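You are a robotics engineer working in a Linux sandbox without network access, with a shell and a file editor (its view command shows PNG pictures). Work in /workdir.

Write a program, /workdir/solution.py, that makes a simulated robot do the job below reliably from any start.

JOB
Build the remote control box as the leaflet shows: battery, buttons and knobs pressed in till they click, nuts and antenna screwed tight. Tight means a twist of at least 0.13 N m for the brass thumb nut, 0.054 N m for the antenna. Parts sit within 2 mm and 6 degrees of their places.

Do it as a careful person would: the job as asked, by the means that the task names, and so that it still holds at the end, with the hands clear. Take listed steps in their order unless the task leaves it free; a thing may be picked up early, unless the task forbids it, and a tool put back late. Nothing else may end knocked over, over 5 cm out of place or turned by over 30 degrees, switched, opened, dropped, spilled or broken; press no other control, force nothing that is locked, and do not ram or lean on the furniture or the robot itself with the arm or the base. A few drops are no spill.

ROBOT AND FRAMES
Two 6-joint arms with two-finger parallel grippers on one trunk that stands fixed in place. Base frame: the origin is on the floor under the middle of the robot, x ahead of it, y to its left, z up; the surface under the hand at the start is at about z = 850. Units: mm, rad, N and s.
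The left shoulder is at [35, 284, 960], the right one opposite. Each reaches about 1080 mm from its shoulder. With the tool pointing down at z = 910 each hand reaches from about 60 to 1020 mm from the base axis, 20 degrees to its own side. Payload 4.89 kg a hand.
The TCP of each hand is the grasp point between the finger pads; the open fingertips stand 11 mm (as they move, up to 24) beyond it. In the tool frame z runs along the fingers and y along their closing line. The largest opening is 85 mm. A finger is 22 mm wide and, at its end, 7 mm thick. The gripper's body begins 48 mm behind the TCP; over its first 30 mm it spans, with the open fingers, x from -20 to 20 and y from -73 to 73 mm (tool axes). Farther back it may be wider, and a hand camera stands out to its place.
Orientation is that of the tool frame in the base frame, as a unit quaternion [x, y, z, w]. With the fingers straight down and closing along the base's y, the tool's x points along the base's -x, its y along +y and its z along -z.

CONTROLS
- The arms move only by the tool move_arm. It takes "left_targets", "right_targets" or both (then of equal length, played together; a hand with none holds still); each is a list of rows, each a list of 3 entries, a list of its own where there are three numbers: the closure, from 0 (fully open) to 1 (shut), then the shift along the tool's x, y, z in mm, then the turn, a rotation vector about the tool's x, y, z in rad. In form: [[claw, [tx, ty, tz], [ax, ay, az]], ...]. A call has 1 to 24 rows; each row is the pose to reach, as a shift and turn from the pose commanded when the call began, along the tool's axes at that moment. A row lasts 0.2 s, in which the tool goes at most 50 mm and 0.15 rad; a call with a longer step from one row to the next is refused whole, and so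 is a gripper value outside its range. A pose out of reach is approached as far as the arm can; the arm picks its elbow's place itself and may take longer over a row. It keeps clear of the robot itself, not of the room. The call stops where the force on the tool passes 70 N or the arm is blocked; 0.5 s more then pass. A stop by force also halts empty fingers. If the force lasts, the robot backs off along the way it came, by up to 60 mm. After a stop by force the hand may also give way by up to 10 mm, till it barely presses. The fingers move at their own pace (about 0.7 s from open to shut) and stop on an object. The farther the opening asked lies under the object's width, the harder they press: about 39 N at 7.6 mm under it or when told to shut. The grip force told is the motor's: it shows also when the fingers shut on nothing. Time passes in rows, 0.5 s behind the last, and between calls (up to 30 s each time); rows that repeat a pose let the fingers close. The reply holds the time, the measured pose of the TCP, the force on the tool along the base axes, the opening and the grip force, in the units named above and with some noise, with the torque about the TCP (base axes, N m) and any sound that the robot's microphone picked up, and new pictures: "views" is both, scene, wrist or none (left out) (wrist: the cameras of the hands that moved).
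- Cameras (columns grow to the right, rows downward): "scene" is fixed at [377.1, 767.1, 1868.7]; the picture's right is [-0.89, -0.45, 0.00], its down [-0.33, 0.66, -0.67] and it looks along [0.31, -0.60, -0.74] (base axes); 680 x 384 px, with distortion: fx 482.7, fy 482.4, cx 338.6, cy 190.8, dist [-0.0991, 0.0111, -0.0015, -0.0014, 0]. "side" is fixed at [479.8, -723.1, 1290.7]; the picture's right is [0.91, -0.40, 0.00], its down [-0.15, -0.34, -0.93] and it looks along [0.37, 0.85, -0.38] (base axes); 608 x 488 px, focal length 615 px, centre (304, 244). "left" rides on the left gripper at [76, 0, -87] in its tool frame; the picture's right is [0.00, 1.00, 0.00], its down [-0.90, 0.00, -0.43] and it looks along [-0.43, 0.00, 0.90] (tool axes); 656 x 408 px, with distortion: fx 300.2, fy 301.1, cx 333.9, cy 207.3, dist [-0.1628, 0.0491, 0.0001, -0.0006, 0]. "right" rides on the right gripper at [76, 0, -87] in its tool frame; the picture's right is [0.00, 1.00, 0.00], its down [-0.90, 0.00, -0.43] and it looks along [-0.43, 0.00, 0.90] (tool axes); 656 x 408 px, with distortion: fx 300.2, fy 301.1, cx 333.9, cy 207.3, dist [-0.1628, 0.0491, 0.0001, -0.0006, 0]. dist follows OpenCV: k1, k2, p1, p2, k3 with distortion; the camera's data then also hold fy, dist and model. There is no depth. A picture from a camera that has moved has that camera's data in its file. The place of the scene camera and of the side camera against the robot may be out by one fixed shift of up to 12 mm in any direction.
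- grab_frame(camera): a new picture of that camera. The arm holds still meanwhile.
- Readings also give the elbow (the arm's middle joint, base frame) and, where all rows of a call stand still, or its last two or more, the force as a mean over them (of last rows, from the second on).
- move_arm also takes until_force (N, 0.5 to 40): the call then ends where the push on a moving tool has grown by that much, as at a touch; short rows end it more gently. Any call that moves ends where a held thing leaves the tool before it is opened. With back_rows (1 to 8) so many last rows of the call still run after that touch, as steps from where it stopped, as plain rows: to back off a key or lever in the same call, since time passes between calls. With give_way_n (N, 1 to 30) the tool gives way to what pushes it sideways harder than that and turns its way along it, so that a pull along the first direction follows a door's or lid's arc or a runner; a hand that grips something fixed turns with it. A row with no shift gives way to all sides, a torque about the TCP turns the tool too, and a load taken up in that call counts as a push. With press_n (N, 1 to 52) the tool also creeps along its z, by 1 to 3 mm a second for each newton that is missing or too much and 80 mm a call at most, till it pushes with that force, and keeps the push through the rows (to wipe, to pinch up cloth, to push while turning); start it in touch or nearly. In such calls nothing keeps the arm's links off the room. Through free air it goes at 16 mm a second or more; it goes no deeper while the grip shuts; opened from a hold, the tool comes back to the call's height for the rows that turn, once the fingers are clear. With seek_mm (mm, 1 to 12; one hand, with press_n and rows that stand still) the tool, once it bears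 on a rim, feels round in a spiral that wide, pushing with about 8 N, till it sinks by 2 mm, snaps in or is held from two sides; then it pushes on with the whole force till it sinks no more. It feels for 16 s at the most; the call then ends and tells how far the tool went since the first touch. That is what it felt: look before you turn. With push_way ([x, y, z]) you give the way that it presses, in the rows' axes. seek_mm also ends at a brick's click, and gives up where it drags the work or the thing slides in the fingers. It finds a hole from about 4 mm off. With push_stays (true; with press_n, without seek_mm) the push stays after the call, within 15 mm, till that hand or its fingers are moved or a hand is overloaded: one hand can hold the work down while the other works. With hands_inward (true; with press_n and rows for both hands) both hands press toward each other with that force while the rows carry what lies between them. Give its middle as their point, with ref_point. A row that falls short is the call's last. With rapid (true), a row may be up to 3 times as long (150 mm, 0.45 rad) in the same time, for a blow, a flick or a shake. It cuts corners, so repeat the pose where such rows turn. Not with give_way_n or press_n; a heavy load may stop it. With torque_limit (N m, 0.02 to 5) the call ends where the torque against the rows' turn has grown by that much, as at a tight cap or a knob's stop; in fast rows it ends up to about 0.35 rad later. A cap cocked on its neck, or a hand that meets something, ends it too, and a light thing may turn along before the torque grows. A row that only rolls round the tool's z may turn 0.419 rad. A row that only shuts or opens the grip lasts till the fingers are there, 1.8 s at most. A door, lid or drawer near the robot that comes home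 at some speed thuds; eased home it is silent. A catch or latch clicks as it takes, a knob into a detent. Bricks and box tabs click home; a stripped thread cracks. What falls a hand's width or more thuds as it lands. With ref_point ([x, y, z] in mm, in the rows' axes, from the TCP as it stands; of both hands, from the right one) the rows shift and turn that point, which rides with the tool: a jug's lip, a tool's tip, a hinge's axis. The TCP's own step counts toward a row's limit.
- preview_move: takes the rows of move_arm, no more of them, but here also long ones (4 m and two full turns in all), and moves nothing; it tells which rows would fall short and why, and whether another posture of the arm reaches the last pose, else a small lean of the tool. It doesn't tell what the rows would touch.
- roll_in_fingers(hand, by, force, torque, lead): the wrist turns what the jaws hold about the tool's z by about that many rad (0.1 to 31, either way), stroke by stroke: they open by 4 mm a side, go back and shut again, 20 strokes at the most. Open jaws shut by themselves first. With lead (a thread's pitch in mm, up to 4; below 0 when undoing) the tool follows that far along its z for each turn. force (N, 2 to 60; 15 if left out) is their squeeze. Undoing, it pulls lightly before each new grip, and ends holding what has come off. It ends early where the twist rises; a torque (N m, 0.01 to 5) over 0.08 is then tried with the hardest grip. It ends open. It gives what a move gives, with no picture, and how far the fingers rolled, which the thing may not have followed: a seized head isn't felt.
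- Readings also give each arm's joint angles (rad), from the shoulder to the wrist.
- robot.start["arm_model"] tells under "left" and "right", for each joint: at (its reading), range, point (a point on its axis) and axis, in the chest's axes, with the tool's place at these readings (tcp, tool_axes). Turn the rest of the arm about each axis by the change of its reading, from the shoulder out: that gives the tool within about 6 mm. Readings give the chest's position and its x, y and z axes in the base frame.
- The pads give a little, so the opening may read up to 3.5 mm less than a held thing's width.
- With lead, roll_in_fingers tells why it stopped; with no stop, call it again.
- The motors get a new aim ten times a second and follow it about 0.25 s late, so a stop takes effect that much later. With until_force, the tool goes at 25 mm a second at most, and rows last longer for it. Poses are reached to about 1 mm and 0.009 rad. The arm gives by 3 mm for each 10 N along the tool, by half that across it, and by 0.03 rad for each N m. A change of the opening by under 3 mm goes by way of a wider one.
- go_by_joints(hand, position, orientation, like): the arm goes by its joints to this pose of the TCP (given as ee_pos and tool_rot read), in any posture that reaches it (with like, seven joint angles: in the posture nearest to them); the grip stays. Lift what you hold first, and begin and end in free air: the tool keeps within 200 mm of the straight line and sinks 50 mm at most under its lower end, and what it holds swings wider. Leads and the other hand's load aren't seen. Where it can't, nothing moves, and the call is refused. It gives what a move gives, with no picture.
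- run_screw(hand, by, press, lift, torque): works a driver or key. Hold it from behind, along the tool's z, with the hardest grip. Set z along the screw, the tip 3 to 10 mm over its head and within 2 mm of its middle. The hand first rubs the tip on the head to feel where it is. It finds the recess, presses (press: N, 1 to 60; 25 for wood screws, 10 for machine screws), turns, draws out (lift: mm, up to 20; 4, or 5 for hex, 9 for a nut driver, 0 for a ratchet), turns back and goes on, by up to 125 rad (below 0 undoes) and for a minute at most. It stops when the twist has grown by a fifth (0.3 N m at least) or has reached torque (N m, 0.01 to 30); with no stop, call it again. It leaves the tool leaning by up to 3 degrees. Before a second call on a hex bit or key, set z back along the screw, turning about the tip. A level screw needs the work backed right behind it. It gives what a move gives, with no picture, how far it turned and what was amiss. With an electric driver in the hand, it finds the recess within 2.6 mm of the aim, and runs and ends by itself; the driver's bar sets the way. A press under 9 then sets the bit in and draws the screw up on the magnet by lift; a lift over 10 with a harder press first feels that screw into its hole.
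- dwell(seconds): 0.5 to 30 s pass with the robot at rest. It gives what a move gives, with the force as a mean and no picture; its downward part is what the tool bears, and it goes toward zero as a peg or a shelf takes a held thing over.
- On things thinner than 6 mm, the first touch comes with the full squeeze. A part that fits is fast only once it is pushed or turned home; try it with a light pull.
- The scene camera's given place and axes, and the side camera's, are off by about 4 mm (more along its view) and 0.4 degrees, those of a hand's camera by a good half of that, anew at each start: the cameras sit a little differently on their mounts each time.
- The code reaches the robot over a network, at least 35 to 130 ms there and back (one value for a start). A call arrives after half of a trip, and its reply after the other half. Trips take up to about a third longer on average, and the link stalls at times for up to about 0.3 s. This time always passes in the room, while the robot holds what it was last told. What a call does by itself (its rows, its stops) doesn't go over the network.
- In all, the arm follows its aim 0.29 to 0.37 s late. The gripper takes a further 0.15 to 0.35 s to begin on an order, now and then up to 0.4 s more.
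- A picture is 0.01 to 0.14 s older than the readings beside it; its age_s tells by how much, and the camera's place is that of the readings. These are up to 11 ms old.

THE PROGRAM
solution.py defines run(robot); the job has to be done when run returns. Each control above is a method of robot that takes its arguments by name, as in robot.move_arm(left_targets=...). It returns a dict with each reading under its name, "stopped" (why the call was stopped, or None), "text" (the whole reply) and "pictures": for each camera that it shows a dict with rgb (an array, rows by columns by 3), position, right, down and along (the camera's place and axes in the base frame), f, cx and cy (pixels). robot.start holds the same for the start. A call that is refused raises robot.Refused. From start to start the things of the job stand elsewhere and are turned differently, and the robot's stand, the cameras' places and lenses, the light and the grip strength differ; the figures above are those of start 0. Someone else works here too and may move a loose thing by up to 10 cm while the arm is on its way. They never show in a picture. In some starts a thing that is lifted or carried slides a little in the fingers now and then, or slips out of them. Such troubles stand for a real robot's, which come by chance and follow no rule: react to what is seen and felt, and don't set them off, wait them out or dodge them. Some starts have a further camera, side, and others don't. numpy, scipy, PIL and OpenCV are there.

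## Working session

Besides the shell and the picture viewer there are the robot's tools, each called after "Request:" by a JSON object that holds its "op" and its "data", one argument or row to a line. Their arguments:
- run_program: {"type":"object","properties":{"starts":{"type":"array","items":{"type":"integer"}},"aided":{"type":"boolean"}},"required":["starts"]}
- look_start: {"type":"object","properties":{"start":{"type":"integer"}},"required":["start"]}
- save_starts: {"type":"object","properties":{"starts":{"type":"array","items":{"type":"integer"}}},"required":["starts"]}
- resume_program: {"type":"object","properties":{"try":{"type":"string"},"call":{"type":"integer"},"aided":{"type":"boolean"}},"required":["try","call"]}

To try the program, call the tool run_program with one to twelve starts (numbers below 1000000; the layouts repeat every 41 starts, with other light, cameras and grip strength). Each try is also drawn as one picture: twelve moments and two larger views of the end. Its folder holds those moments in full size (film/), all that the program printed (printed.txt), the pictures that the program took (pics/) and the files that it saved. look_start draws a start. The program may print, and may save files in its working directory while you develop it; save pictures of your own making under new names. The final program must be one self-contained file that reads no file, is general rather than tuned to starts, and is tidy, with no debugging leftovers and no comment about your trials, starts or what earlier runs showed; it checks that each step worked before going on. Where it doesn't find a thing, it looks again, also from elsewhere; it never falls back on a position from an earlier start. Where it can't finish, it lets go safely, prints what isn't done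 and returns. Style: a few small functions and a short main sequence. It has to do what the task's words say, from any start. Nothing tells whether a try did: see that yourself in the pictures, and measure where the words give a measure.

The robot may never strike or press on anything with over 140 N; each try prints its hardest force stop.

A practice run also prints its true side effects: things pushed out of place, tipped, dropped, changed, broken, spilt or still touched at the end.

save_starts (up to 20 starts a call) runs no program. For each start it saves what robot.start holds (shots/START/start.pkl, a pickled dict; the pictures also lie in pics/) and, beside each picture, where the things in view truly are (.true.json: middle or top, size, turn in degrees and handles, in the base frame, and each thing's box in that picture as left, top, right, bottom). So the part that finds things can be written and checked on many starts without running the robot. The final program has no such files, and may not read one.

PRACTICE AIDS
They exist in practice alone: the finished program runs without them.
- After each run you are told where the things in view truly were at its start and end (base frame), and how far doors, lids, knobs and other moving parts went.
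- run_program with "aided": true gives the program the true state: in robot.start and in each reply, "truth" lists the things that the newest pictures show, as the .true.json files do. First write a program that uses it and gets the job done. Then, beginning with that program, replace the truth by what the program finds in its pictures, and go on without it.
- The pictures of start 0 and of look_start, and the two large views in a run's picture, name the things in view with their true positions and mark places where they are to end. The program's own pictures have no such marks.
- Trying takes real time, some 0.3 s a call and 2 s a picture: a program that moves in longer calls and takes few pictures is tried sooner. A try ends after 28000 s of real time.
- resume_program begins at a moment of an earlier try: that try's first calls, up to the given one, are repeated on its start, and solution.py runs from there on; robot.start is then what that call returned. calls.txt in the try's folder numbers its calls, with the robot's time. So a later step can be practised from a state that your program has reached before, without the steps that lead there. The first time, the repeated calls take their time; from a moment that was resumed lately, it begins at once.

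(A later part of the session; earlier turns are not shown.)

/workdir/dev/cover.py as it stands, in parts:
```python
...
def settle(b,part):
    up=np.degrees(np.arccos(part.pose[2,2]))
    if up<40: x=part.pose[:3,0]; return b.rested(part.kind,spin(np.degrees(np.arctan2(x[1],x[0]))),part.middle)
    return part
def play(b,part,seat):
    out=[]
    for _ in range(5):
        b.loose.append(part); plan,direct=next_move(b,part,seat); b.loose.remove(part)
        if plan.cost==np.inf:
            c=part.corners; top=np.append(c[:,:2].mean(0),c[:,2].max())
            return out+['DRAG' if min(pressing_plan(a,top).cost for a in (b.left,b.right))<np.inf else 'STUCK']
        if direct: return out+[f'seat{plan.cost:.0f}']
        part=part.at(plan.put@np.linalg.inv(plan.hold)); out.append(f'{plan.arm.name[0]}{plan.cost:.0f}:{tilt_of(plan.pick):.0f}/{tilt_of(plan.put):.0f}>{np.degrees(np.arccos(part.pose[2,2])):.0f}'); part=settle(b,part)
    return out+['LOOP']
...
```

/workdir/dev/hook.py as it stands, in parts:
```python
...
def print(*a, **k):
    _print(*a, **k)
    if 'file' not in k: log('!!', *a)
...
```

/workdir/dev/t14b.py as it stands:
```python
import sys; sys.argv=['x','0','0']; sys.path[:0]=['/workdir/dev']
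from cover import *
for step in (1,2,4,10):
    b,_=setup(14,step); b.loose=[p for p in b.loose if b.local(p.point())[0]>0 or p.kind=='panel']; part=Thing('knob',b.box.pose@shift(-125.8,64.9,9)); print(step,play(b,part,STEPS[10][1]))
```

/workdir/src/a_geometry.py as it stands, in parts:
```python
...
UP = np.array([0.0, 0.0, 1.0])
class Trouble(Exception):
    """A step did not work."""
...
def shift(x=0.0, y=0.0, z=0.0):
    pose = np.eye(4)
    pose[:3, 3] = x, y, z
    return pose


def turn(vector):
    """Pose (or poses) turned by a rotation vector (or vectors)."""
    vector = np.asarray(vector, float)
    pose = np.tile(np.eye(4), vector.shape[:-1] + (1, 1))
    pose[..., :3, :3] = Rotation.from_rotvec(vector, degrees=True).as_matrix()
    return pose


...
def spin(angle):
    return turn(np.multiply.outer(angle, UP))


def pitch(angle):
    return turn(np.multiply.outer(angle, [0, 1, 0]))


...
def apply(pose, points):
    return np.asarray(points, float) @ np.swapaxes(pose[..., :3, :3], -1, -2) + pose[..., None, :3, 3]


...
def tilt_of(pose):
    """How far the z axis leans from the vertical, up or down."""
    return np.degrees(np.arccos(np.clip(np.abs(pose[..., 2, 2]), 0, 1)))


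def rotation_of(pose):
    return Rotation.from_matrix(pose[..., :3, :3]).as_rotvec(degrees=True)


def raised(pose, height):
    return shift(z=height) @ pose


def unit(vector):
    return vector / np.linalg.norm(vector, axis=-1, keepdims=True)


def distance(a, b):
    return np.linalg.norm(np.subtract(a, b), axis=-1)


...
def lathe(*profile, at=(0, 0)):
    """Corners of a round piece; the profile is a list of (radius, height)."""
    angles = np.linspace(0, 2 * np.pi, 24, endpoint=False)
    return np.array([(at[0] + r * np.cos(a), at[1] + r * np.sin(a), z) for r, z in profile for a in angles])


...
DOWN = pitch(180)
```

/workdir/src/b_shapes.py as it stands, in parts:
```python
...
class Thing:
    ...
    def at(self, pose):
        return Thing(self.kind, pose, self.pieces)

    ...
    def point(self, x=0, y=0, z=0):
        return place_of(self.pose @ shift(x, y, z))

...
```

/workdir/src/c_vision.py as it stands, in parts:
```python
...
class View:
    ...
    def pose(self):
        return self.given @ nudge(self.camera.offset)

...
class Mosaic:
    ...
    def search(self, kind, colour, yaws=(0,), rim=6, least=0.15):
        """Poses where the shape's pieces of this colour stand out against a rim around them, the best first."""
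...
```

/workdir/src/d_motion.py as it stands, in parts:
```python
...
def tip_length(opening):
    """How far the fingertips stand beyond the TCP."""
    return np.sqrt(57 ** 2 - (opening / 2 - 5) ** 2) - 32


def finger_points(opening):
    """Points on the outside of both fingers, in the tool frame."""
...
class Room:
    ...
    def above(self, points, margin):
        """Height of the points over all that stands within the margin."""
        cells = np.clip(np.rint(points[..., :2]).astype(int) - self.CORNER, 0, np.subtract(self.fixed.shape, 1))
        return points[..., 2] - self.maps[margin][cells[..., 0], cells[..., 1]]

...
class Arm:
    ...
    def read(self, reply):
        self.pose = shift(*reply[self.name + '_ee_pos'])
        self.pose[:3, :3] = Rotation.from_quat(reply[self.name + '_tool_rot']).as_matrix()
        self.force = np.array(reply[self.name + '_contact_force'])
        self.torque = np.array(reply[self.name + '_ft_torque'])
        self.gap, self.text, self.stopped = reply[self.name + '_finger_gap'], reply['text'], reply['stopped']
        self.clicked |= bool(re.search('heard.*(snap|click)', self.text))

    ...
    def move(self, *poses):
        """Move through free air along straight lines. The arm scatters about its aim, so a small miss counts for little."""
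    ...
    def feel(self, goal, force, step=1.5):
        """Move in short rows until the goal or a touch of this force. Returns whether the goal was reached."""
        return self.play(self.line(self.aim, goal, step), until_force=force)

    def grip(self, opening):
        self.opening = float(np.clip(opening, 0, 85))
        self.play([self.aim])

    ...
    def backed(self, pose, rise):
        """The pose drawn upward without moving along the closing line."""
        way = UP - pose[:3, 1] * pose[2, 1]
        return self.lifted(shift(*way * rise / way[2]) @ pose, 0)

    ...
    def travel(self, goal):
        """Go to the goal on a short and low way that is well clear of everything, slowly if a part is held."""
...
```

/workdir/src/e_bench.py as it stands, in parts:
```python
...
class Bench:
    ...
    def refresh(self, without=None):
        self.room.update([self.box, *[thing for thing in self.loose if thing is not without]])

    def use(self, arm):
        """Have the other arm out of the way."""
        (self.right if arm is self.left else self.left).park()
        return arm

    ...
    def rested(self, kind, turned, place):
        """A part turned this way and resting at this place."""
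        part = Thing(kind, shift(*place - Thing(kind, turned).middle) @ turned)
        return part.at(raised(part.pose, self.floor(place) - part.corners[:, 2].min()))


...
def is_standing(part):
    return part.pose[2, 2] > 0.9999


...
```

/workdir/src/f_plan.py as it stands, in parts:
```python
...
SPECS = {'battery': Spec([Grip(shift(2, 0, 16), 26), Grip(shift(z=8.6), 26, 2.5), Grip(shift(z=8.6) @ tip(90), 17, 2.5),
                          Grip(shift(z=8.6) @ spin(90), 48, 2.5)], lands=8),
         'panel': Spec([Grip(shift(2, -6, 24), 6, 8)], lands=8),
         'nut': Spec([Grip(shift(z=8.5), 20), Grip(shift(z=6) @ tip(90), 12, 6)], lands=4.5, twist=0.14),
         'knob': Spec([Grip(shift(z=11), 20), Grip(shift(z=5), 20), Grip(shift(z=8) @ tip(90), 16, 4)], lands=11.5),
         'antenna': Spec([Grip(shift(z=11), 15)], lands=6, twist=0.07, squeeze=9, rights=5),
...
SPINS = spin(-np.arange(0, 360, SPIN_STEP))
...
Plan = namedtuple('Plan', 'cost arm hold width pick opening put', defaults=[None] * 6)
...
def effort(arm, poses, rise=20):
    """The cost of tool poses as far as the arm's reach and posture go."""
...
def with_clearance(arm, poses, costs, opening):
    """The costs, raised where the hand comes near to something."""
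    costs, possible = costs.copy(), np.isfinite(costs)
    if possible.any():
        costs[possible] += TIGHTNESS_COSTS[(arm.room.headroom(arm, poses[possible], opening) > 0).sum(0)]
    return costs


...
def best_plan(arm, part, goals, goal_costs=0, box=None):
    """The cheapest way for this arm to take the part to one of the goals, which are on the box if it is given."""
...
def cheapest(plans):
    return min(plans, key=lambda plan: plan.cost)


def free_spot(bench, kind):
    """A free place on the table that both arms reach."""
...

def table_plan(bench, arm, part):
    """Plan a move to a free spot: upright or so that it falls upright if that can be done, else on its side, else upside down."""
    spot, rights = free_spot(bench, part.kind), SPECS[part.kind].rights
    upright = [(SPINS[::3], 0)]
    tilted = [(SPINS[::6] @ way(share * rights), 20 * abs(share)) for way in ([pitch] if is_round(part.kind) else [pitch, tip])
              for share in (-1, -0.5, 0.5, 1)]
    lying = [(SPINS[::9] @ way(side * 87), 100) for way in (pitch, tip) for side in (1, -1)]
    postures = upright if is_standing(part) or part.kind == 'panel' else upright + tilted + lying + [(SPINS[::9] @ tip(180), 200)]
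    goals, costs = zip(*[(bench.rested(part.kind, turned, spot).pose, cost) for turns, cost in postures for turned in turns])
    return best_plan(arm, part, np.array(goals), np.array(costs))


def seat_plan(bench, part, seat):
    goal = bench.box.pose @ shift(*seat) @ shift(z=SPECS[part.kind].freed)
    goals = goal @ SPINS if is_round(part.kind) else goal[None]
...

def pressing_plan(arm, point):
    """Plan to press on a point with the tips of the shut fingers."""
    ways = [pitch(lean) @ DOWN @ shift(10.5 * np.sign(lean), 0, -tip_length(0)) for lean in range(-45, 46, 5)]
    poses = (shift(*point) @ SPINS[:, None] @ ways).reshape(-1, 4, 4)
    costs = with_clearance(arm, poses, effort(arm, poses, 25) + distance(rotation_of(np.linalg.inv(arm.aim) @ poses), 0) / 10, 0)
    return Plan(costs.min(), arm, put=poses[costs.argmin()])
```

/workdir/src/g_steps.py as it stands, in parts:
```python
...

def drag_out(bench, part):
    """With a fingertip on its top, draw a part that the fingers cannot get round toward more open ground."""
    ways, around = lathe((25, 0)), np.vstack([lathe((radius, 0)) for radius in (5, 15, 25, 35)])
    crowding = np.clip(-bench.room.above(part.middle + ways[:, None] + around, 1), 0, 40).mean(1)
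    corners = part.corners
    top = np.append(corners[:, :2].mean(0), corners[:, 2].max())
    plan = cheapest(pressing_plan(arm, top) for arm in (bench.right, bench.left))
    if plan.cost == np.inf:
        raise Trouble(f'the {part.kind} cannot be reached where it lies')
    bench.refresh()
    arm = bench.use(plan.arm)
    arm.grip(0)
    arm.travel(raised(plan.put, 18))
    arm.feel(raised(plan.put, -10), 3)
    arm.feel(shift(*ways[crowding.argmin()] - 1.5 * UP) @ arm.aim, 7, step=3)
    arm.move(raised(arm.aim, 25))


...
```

```bash
cd /workdir; cat > dev/ed.py <<'E'
def sub(p,*pairs):
    p='/workdir/'+p; s=open(p).read()
    for a,b in pairs:
        assert s.count(a)==1,(p,a,s.count(a)); s=s.replace(a,b)
    open(p,'w').write(s)
def func(p,name,new):
    import re
    p='/workdir/'+p; s=open(p).read(); m=re.search(r'^def '+name+r'\(.*?(?=^\n\n|\Z)',s,re.S|re.M); assert m,name
    open(p,'w').write(s[:m.start()]+new.strip('\n')+'\n'+s[m.end():])
E
cd dev; python3 - <<'E'
from ed import *
func('src/f_plan.py','table_plan','''
def table_plan(bench, arm, part):
    """Plan a move to a free spot: so that the part stands or falls upright if that can be done, else onto its side
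    with its top toward the arm, else upside down."""
    spot, rights = free_spot(bench, part.kind), SPECS[part.kind].rights
    options = [(turned, 0, 0) for turned in SPINS[::3]]
    if part.kind != 'panel' and not is_standing(part):
        tilts = [(share * rights, 20 * share) for share in (0.1, 0.5, 1)] + [(87, 100), (87 + rights / 2, 120), (180, 250)]
        for (tilt, cost), side, way, turned in itertools.product(tilts, (1, -1), (pitch, tip), SPINS[::6]):
            turned = turned @ way(side * tilt)
            options.append((turned, 2, cost + 25 * (tilt > 80) * (1 - turned[:3, 2] @ unit(arm.base - spot))))
    goals = np.array([raised(bench.rested(part.kind, turned, spot).pose, drop) for turned, drop, _ in options])
    return best_plan(arm, part, goals, np.array([cost for _, _, cost in options]))
''')
func('src/f_plan.py','pressing_plan','''
def pressing_plan(arm, point):
    """Plan to press on a point with the tips of the shut fingers."""
    ways = [pitch(lean) @ DOWN @ spin(roll) @ shift(*np.sign(lean) * np.array(edge), -tip_length(0))
            for roll, edge in ((0, (10.5, 0)), (90, (0, -6))) for lean in range(-45, 46, 5)]
    poses = (shift(*point) @ SPINS[:, None] @ ways).reshape(-1, 4, 4)
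    costs = effort(arm, poses, 25) + distance(rotation_of(np.linalg.inv(arm.aim) @ poses), 0) / 10 + 100 * np.abs(poses[:, 2, 1])
    costs = with_clearance(arm, poses, costs, 0)
    return Plan(costs.min(), arm, put=poses[costs.argmin()])


def dragging_plan(bench, part):
    """Plan to draw a part toward more open ground with a fingertip on its top. Returns the plan and the way."""
    ways, around, corners = lathe((25, 0)), np.vstack([lathe((radius, 0)) for radius in (5, 15, 25, 35)]), part.corners
    crowding = np.clip(-bench.room.above(part.middle + np.array([0.5, 1])[:, None, None, None] * ways[:, None] + around, 1), 0, 40)
    top = np.append(corners[:, :2].mean(0), corners[:, 2].max())
    return cheapest(pressing_plan(arm, top) for arm in (bench.right, bench.left)), ways[crowding.mean((0, 2)).argmin()]
''')
func('src/g_steps.py','drag_out','''
def drag_out(bench, part):
    """Draw a part out of a place where the fingers cannot get round it."""
    plan, way = dragging_plan(bench, part)
    bench.refresh()
    if plan.cost == np.inf:
        raise Trouble(f'the {part.kind} cannot be reached where it lies')
    arm = bench.use(plan.arm)
    arm.grip(0)
    arm.travel(arm.backed(plan.put, 18))
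    arm.feel(arm.backed(plan.put, -6), 3)
    arm.feel(shift(*way - UP) @ arm.aim, 7, step=3)
    arm.move(arm.backed(arm.aim, 25))
    part.pose = shift(*0.8 * way) @ part.pose
''')
sub('dev/cover.py',("""            c=part.corners; top=np.append(c[:,:2].mean(0),c[:,2].max())
            return out+['DRAG' if min(pressing_plan(a,top).cost for a in (b.left,b.right))<np.inf else 'STUCK']""","""            plan,way=dragging_plan(b,part)
            if plan.cost==np.inf: return out+['STUCK']
            out.append(f'DRAG{plan.cost:.0f}:{tilt_of(plan.put):.0f}{(way@b.box.pose[:3,:3])[:2].round()}'); part=part.at(shift(*0.8*way)@part.pose); continue"""),
("up=np.degrees(np.arccos(part.pose[2,2]))","up=np.degrees(np.arccos(np.clip(part.pose[2,2],-1,1)))\n    if 60<up<120: z=part.pose[:3,2]; return b.rested(part.kind,turn(unit(np.cross(UP,z))*(87+3*(part.kind=='battery')-up))@shift(*-part.point())@part.pose,part.middle)"),
("np.arccos(part.pose[2,2])):.0f","np.arccos(np.clip(part.pose[2,2],-1,1))):.0f"))
E
cd ..; python3 - <<'E'
import glob
for f in sorted(glob.glob('/workdir/src/*.py')): exec(open(f).read())
for roll,edge in ((0,(10.5,0)),(90,(0,-6))):
    for lean in (-30,30):
        P=pitch(lean) @ DOWN @ spin(roll) @ shift(*np.sign(lean) * np.array(edge), -tip_length(0)); print(roll,lean,apply(P,finger_points(0))[:,2].min().round(2))
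E
(timeout 520 python3 dev/cover.py 3 14 knob antenna > /tmp/c1.txt 2>&1 & python3 dev/t14b.py;  timeout 400 python3 dev/cover.py 4 14 nut battery > /tmp/c2.txt 2>&1; wait); cat /tmp/c1.txt /tmp/c2.txt | sort -k2,3
```

```text
0 -30 -0.25
0 30 -0.25
90 -30 -0.5
90 30 -0.5
1 ['DRAG16:25[-22.  13.]', 'seat30']
2 ['DRAG24:35[-22.  13.]', 'seat31']
4 ['DRAG27:40[-22.  13.]', 'seat31']
10 ['DRAG27:40[-22.  13.]', 'seat34']
39 attery up [336. 180.  11.] seat7 cpu 0
31 knob down [245. 230.   6.] r156:35/58>87 l36:42/34>11 seat2 cpu 26
13 knob lie [119. -72.  19.] r29:27/58>2 seat1 cpu 5
2 knob lie [394.  45.  10.] r34:17/59>11 seat3 cpu 6
8 knob lie [209.  73.  19.] r76:22/43>22 seat3 cpu 14
3 knob up [237. -16.  19.] seat3 cpu 0
32 knob up [121. -15.  19.] seat11 cpu 2
11 ntenna lie [255. -23.  17.] r35:52/35>0 seat53 cpu 16
22 ntenna lie [238. -16.  17.] r34:52/35>0 seat58 cpu 20
23 ntenna lie [171.  41.  17.] r37:52/35>0 seat89 cpu 16
24 ntenna lie [208. -10.  17.] r104:2/2>87 l34:52/35>0 seat53 cpu 21
29 ntenna lie [130.  20.  17.] r37:62/24>1 seat63 cpu 24
29 ntenna lie [186.  28.  17.] r104:3/3>87 l34:52/35>0 seat63 cpu 23
3 ntenna lie [140.   1.  17.] r122:10/3>87 l34:52/35>0 seat52 cpu 43
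6 ntenna lie [181.  -2.  17.] r37:22/64>0 seat53 cpu 18
1 nut down [111.  12.  13.] DRAG10:5[25. -0.] DRAG6:5[ -0. -25.] r310:0/0>180 r282:0/0>180 r282:0/0>180 LOOP cpu 67
16 nut down [192. -36.  13.] r283:0/0>180 r282:0/0>180 r282:0/0>180 r282:0/0>180 r282:0/0>180 LOOP cpu 58
21 nut down [223.  52.  13.] r282:0/0>180 l282:0/0>180 l282:0/0>180 l282:0/0>180 l282:0/0>180 LOOP cpu 58
25 nut down [80. 30. 62.] l282:0/0>180 l282:0/0>180 l282:0/0>180 l282:0/0>180 l282:0/0>180 LOOP cpu 58
13 nut lie [15. 47. 68.] l79:13/64>11 seat31 cpu 16
29 nut lie [ 1. 74. 19.] DRAG9:5[13. 22.] r133:8/8>87 r36:37/39>11 seat91 cpu 75
39 nut lie [-42.  35.  68.] l38:17/59>11 seat31 cpu 14
12 nut up [162.  19.  17.] seat92 cpu 6
```

```bash
cd /workdir && ls && wc -l src/*.py && ls dev runs | head -100
```

```text
build.py
dev
old
pics
runs
shots
solution.py
src
start0
tab.py
v
vw.py
  105 src/a_geometry.py
   94 src/b_shapes.py
  195 src/c_vision.py
  261 src/d_motion.py
  270 src/e_bench.py
  166 src/f_plan.py
  313 src/g_steps.py
 1404 total
dev:
base0.py
base1.py
camx.py
cover.py
data.py
ds1.py
ed.py
held.py
hook.py
lg.py
lib.py
looks.py
mock.py
poses.pkl
reach.py
show.py
sift.pkl
t14.py
t14b.py
t20.py
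t38.py
t_ant.py
t_hyp.py
t_hyp2.py
t_leaf.py
t_nut.py
t_nut2.py
t_parts.py
t_print.py
t_rec.py
t_rib.py
t_stand.py
t_up.py

runs:
002_start1
004_start21
005_start33
006_start10
006_start22
006_start33
006_start39
007_start33
008_start33
009_start33
010_start33
011_start33
012_start33
013_start0
013_start13
013_start14
013_start15
013_start21
013_start22
013_start27
013_start3
013_start30
013_start31
013_start4
013_start8
014_start30
015_start0
015_start14
015_start15
015_start21
015_start22
015_start27
015_start3
015_start4
015_start8
016_start0
016_start14
016_start33
016_start8
017_start0
017_start14
018_start0
018_start14
018_start21
018_start27
018_start3
018_start33
018_start4
018_start8
019_start0
019_start14
019_start20
019_start21
019_start27
019_start3
019_start33
019_start38
019_start4
019_start8
```

```bash
cd /workdir && cat src/a_*.py src/b_*.py
```

```text
"""Build the remote control box: battery, panel, thumb nuts, buttons, knobs and antenna.

Lengths are in mm and angles in degrees. A pose is a 4 x 4 matrix in the robot's base frame.
Things are modelled as convex pieces; the same models serve to find them in the pictures and to
keep the hands clear of them.
"""
import copy
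import itertools
import re
from collections import namedtuple

import cv2
import numpy as np
from scipy import ndimage
from scipy.linalg import block_diag
from scipy.spatial import ConvexHull
from scipy.spatial.transform import Rotation

TABLE = 850.0
UP = np.array([0.0, 0.0, 1.0])


class Trouble(Exception):
    """A step did not work."""


# ---------------------------------------------------------------- geometry

def shift(x=0.0, y=0.0, z=0.0):
    pose = np.eye(4)
    pose[:3, 3] = x, y, z
    return pose


def turn(vector):
    """Pose (or poses) turned by a rotation vector (or vectors)."""
    vector = np.asarray(vector, float)
    pose = np.tile(np.eye(4), vector.shape[:-1] + (1, 1))
    pose[..., :3, :3] = Rotation.from_rotvec(vector, degrees=True).as_matrix()
    return pose


def nudge(change):
    """Pose (or poses) from a shift followed by a rotation vector."""
    pose = turn(np.asarray(change)[..., 3:6])
    pose[..., :3, 3] = np.asarray(change)[..., :3]
    return pose


def spin(angle):
    return turn(np.multiply.outer(angle, UP))


def pitch(angle):
    return turn(np.multiply.outer(angle, [0, 1, 0]))


def tip(angle):
    return turn(np.multiply.outer(angle, [1, 0, 0]))


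def apply(pose, points):
    return np.asarray(points, float) @ np.swapaxes(pose[..., :3, :3], -1, -2) + pose[..., None, :3, 3]


def place_of(pose):
    return pose[..., :3, 3]


def tilt_of(pose):
    """How far the z axis leans from the vertical, up or down."""
    return np.degrees(np.arccos(np.clip(np.abs(pose[..., 2, 2]), 0, 1)))


def rotation_of(pose):
    return Rotation.from_matrix(pose[..., :3, :3]).as_rotvec(degrees=True)


def raised(pose, height):
    return shift(z=height) @ pose


def unit(vector):
    return vector / np.linalg.norm(vector, axis=-1, keepdims=True)


def distance(a, b):
    return np.linalg.norm(np.subtract(a, b), axis=-1)


def grid(*ranges):
    return np.array(list(itertools.product(*ranges)), float)


def lathe(*profile, at=(0, 0)):
    """Corners of a round piece; the profile is a list of (radius, height)."""
    angles = np.linspace(0, 2 * np.pi, 24, endpoint=False)
    return np.array([(at[0] + r * np.cos(a), at[1] + r * np.sin(a), z) for r, z in profile for a in angles])


def disc(radius):
    return cv2.getStructuringElement(cv2.MORPH_ELLIPSE, (2 * radius + 1,) * 2)


DOWN = pitch(180)


# ---------------------------------------------------------------- shapes

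class Piece:
    """A convex piece of a thing, with the colour that sets it off (None: no outline to look for).
    A piece without thickness is a mark on a face."""

    def __init__(self, colour, corners):
        self.colour, self.corners = colour, corners
        self.solid = np.ptp(corners[:, 2]) > 0
        self.planes = np.unique(ConvexHull(corners).equations.round(5), axis=0) if self.solid else None

    def crossing(self, origin, ways):
        """Where lines enter and leave the piece; they miss it where the first is not the smaller."""
        rate = ways @ self.planes[:, :3].T + 1e-9
        at = -(origin @ self.planes[:, :3].T + self.planes[:, 3]) / rate
        return np.where(rate < 0, at, -np.inf).max(-1), np.where(rate > 0, at, np.inf).min(-1)


RINGS = {'yellow': (-26, 6), 'blue': (-26, -32), 'green': (-62, 6), 'red': (-62, -32)}
SHAFTS = [(51, 6), (30, -32), (72, -32)]
STUDS = [(-82, 43), (82, 43)]
POST = (36, 43)
BOARD_TOP, CASE_FLOOR, PANEL_FACE = 9, 12, 58
LEAFLET = shift(0, 101, 0) @ turn([58, 0, 0])

# A shape's origin is the middle of its foot. The panel's is the middle of its face, the leaflet's is the
# middle of its face's lower edge, and those of the case, the board and the furniture lie on the table.
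SHAPES = {kind: [Piece(*piece) for piece in pieces] for kind, pieces in {
    **{colour + ' button': [(colour, lathe((10.1, 0), (11.6, 1.5), (12, 20))), (colour, lathe((13.3, 20), (13.9, 21.2), (12.8, 23))),
                            (colour, lathe((10.4, 23), (10.4, 26), (7, 27.5)))] for colour in RINGS},
    'nut': [('yellow', lathe((9.2, 3.6), (9.7, 4.3), (9.8, 11.3), (9.4, 11.9))), ('any', lathe((6, 0), (6, 3.6))),
            ('any', lathe((9.6, 12))), ('any', lathe((2.4, 12)))],
    'knob': [('dark', lathe((9.9, 0), (9.9, 14), (9.2, 15.7))), ('light', lathe((7.8, 15.8)))],
    'antenna': [('yellow', lathe((6.6, 0), (7.3, 1), (7.3, 15.6))), ('black', lathe((6.7, 15.6), (5.2, 17.5))),
                ('black', lathe((5.2, 17.5), (3.8, 62), (2, 65)))],
    'battery': [('red', grid([-21, -9], [-13, 13], [0, 17.1])), ('red', grid([-21, -9], [-13, 13], [17.2])),
                ('any', grid([-9, 24.2], [-13, 13], [0, 17.1]))],
    'panel': [('navy', grid([-95, 95], [-58, 58], [-3, 0])),
              *[(colour, lathe((16.5, 0.1), at=at)) for colour, at in RINGS.items()],
              *[('not ' + colour, lathe((14.3, 0.1), at=at)) for colour, at in RINGS.items()],
              ('light', grid([-65, -7], [38.8, 45.2], [0.1])), ('light', grid([40.3, 61.7], [-13.2, -8.8], [0.1])),
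              ('light', grid([20.4, 39.6], [-52.2, -47.2], [0.1])), ('light', grid([61.3, 82.7], [-52, -47], [0.1])),
              *[('dark', lathe((2.8, 0.1), at=at)) for at in STUDS],
              (None, grid([-1, 5], [-39, 27], [0, 27])), (None, lathe((6, 0), (3, 8), at=POST)),
              *[(None, lathe((6, 0), (3, 14.5), at=at)) for at in SHAFTS], (None, grid([20, 82], [-42, 16], [-12, -3]))],
    'case': [('green', grid([-80, -14.3], [-44, 26], [13, 14.5])), ('red', grid([7.7, 13.8], [-21.4, 4.8], [12, 27.3])),
             ('dark', grid([13.1, 66.6], [-23.6, 8.3], [11.5, 19])),
             *[piece for x, y in (([-95, 95], [-58, -55]), ([-95, 95], [55, 58]), ([-95, -92], [-58, 58]), ([92, 95], [-58, 58]))
               for piece in ((None, grid(x, y, [9, 53.9])), ('light', grid(x, y, [54])))],
             *[(None, grid([x - 10, x + 10], [y - 10, y + 12], [12, 54])) for x, y in STUDS],
             *[(None, lathe((2.5, 54), (2.5, 63), at=at)) for at in STUDS],
             (None, grid([-92, 92], [-55, 55], [9, 12]))],
    'closed case': [(None, grid([-93, 93], [-56, 56], [9, 54])), *[(None, lathe((2.5, 54), (2.5, 63), at=at)) for at in STUDS]],
    'board': [('greenish', grid([-312, 312], [-92, 92], [0, BOARD_TOP])),
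              *[(None, grid([x - 5.5, x + 5.5], [-55.5, 55.5], [BOARD_TOP, 22.5])) for x in (-296, -200.5, -120.5)]],
    'leaflet': [('dark', grid([78.5, 190], [16, 83], [0.1])),
                (None, np.vstack([grid([-211, 211], [0, 313], [0]), grid([-211, 211], [105], [-168])]))],
    'furniture': [(None, grid([-265, 265], [320, 500], [0, 355])), (None, grid([-900, 900], [465, 600], [0, 900])),
                  (None, grid([-500, -355], [-70, 50], [0, 65]))],
}.items()}


class Thing:
    """A shape at a pose."""

    def __init__(self, kind, pose, pieces=None):
        self.kind, self.pose, self.pieces = kind, pose, pieces or SHAPES[kind]

    def at(self, pose):
        return Thing(self.kind, pose, self.pieces)

    def joined(self, kind, seat):
        """This thing with a part in its seat."""
        return Thing(self.kind, self.pose, self.pieces + [Piece(piece.colour, piece.corners + seat) for piece in SHAPES[kind]])

    def point(self, x=0, y=0, z=0):
        return place_of(self.pose @ shift(x, y, z))

    @property
    def corners(self):
        return apply(self.pose, np.vstack([piece.corners for piece in self.pieces]))

    @property
    def middle(self):
        """The middle of the pieces in the thing's main colour."""
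        return self.point(*np.vstack([piece.corners for piece in self.pieces if piece.colour == self.pieces[0].colour]).mean(0))

    def hides(self, points, eye):
        back = np.linalg.inv(self.pose)
        eye, points = apply(back, [eye]), apply(back, points)
        spans = [piece.crossing(eye, points - eye) for piece in self.pieces if piece.solid]
        return np.any([(enter < leave) & (enter < 1) & (leave > 0) for enter, leave in spans], axis=0)
```

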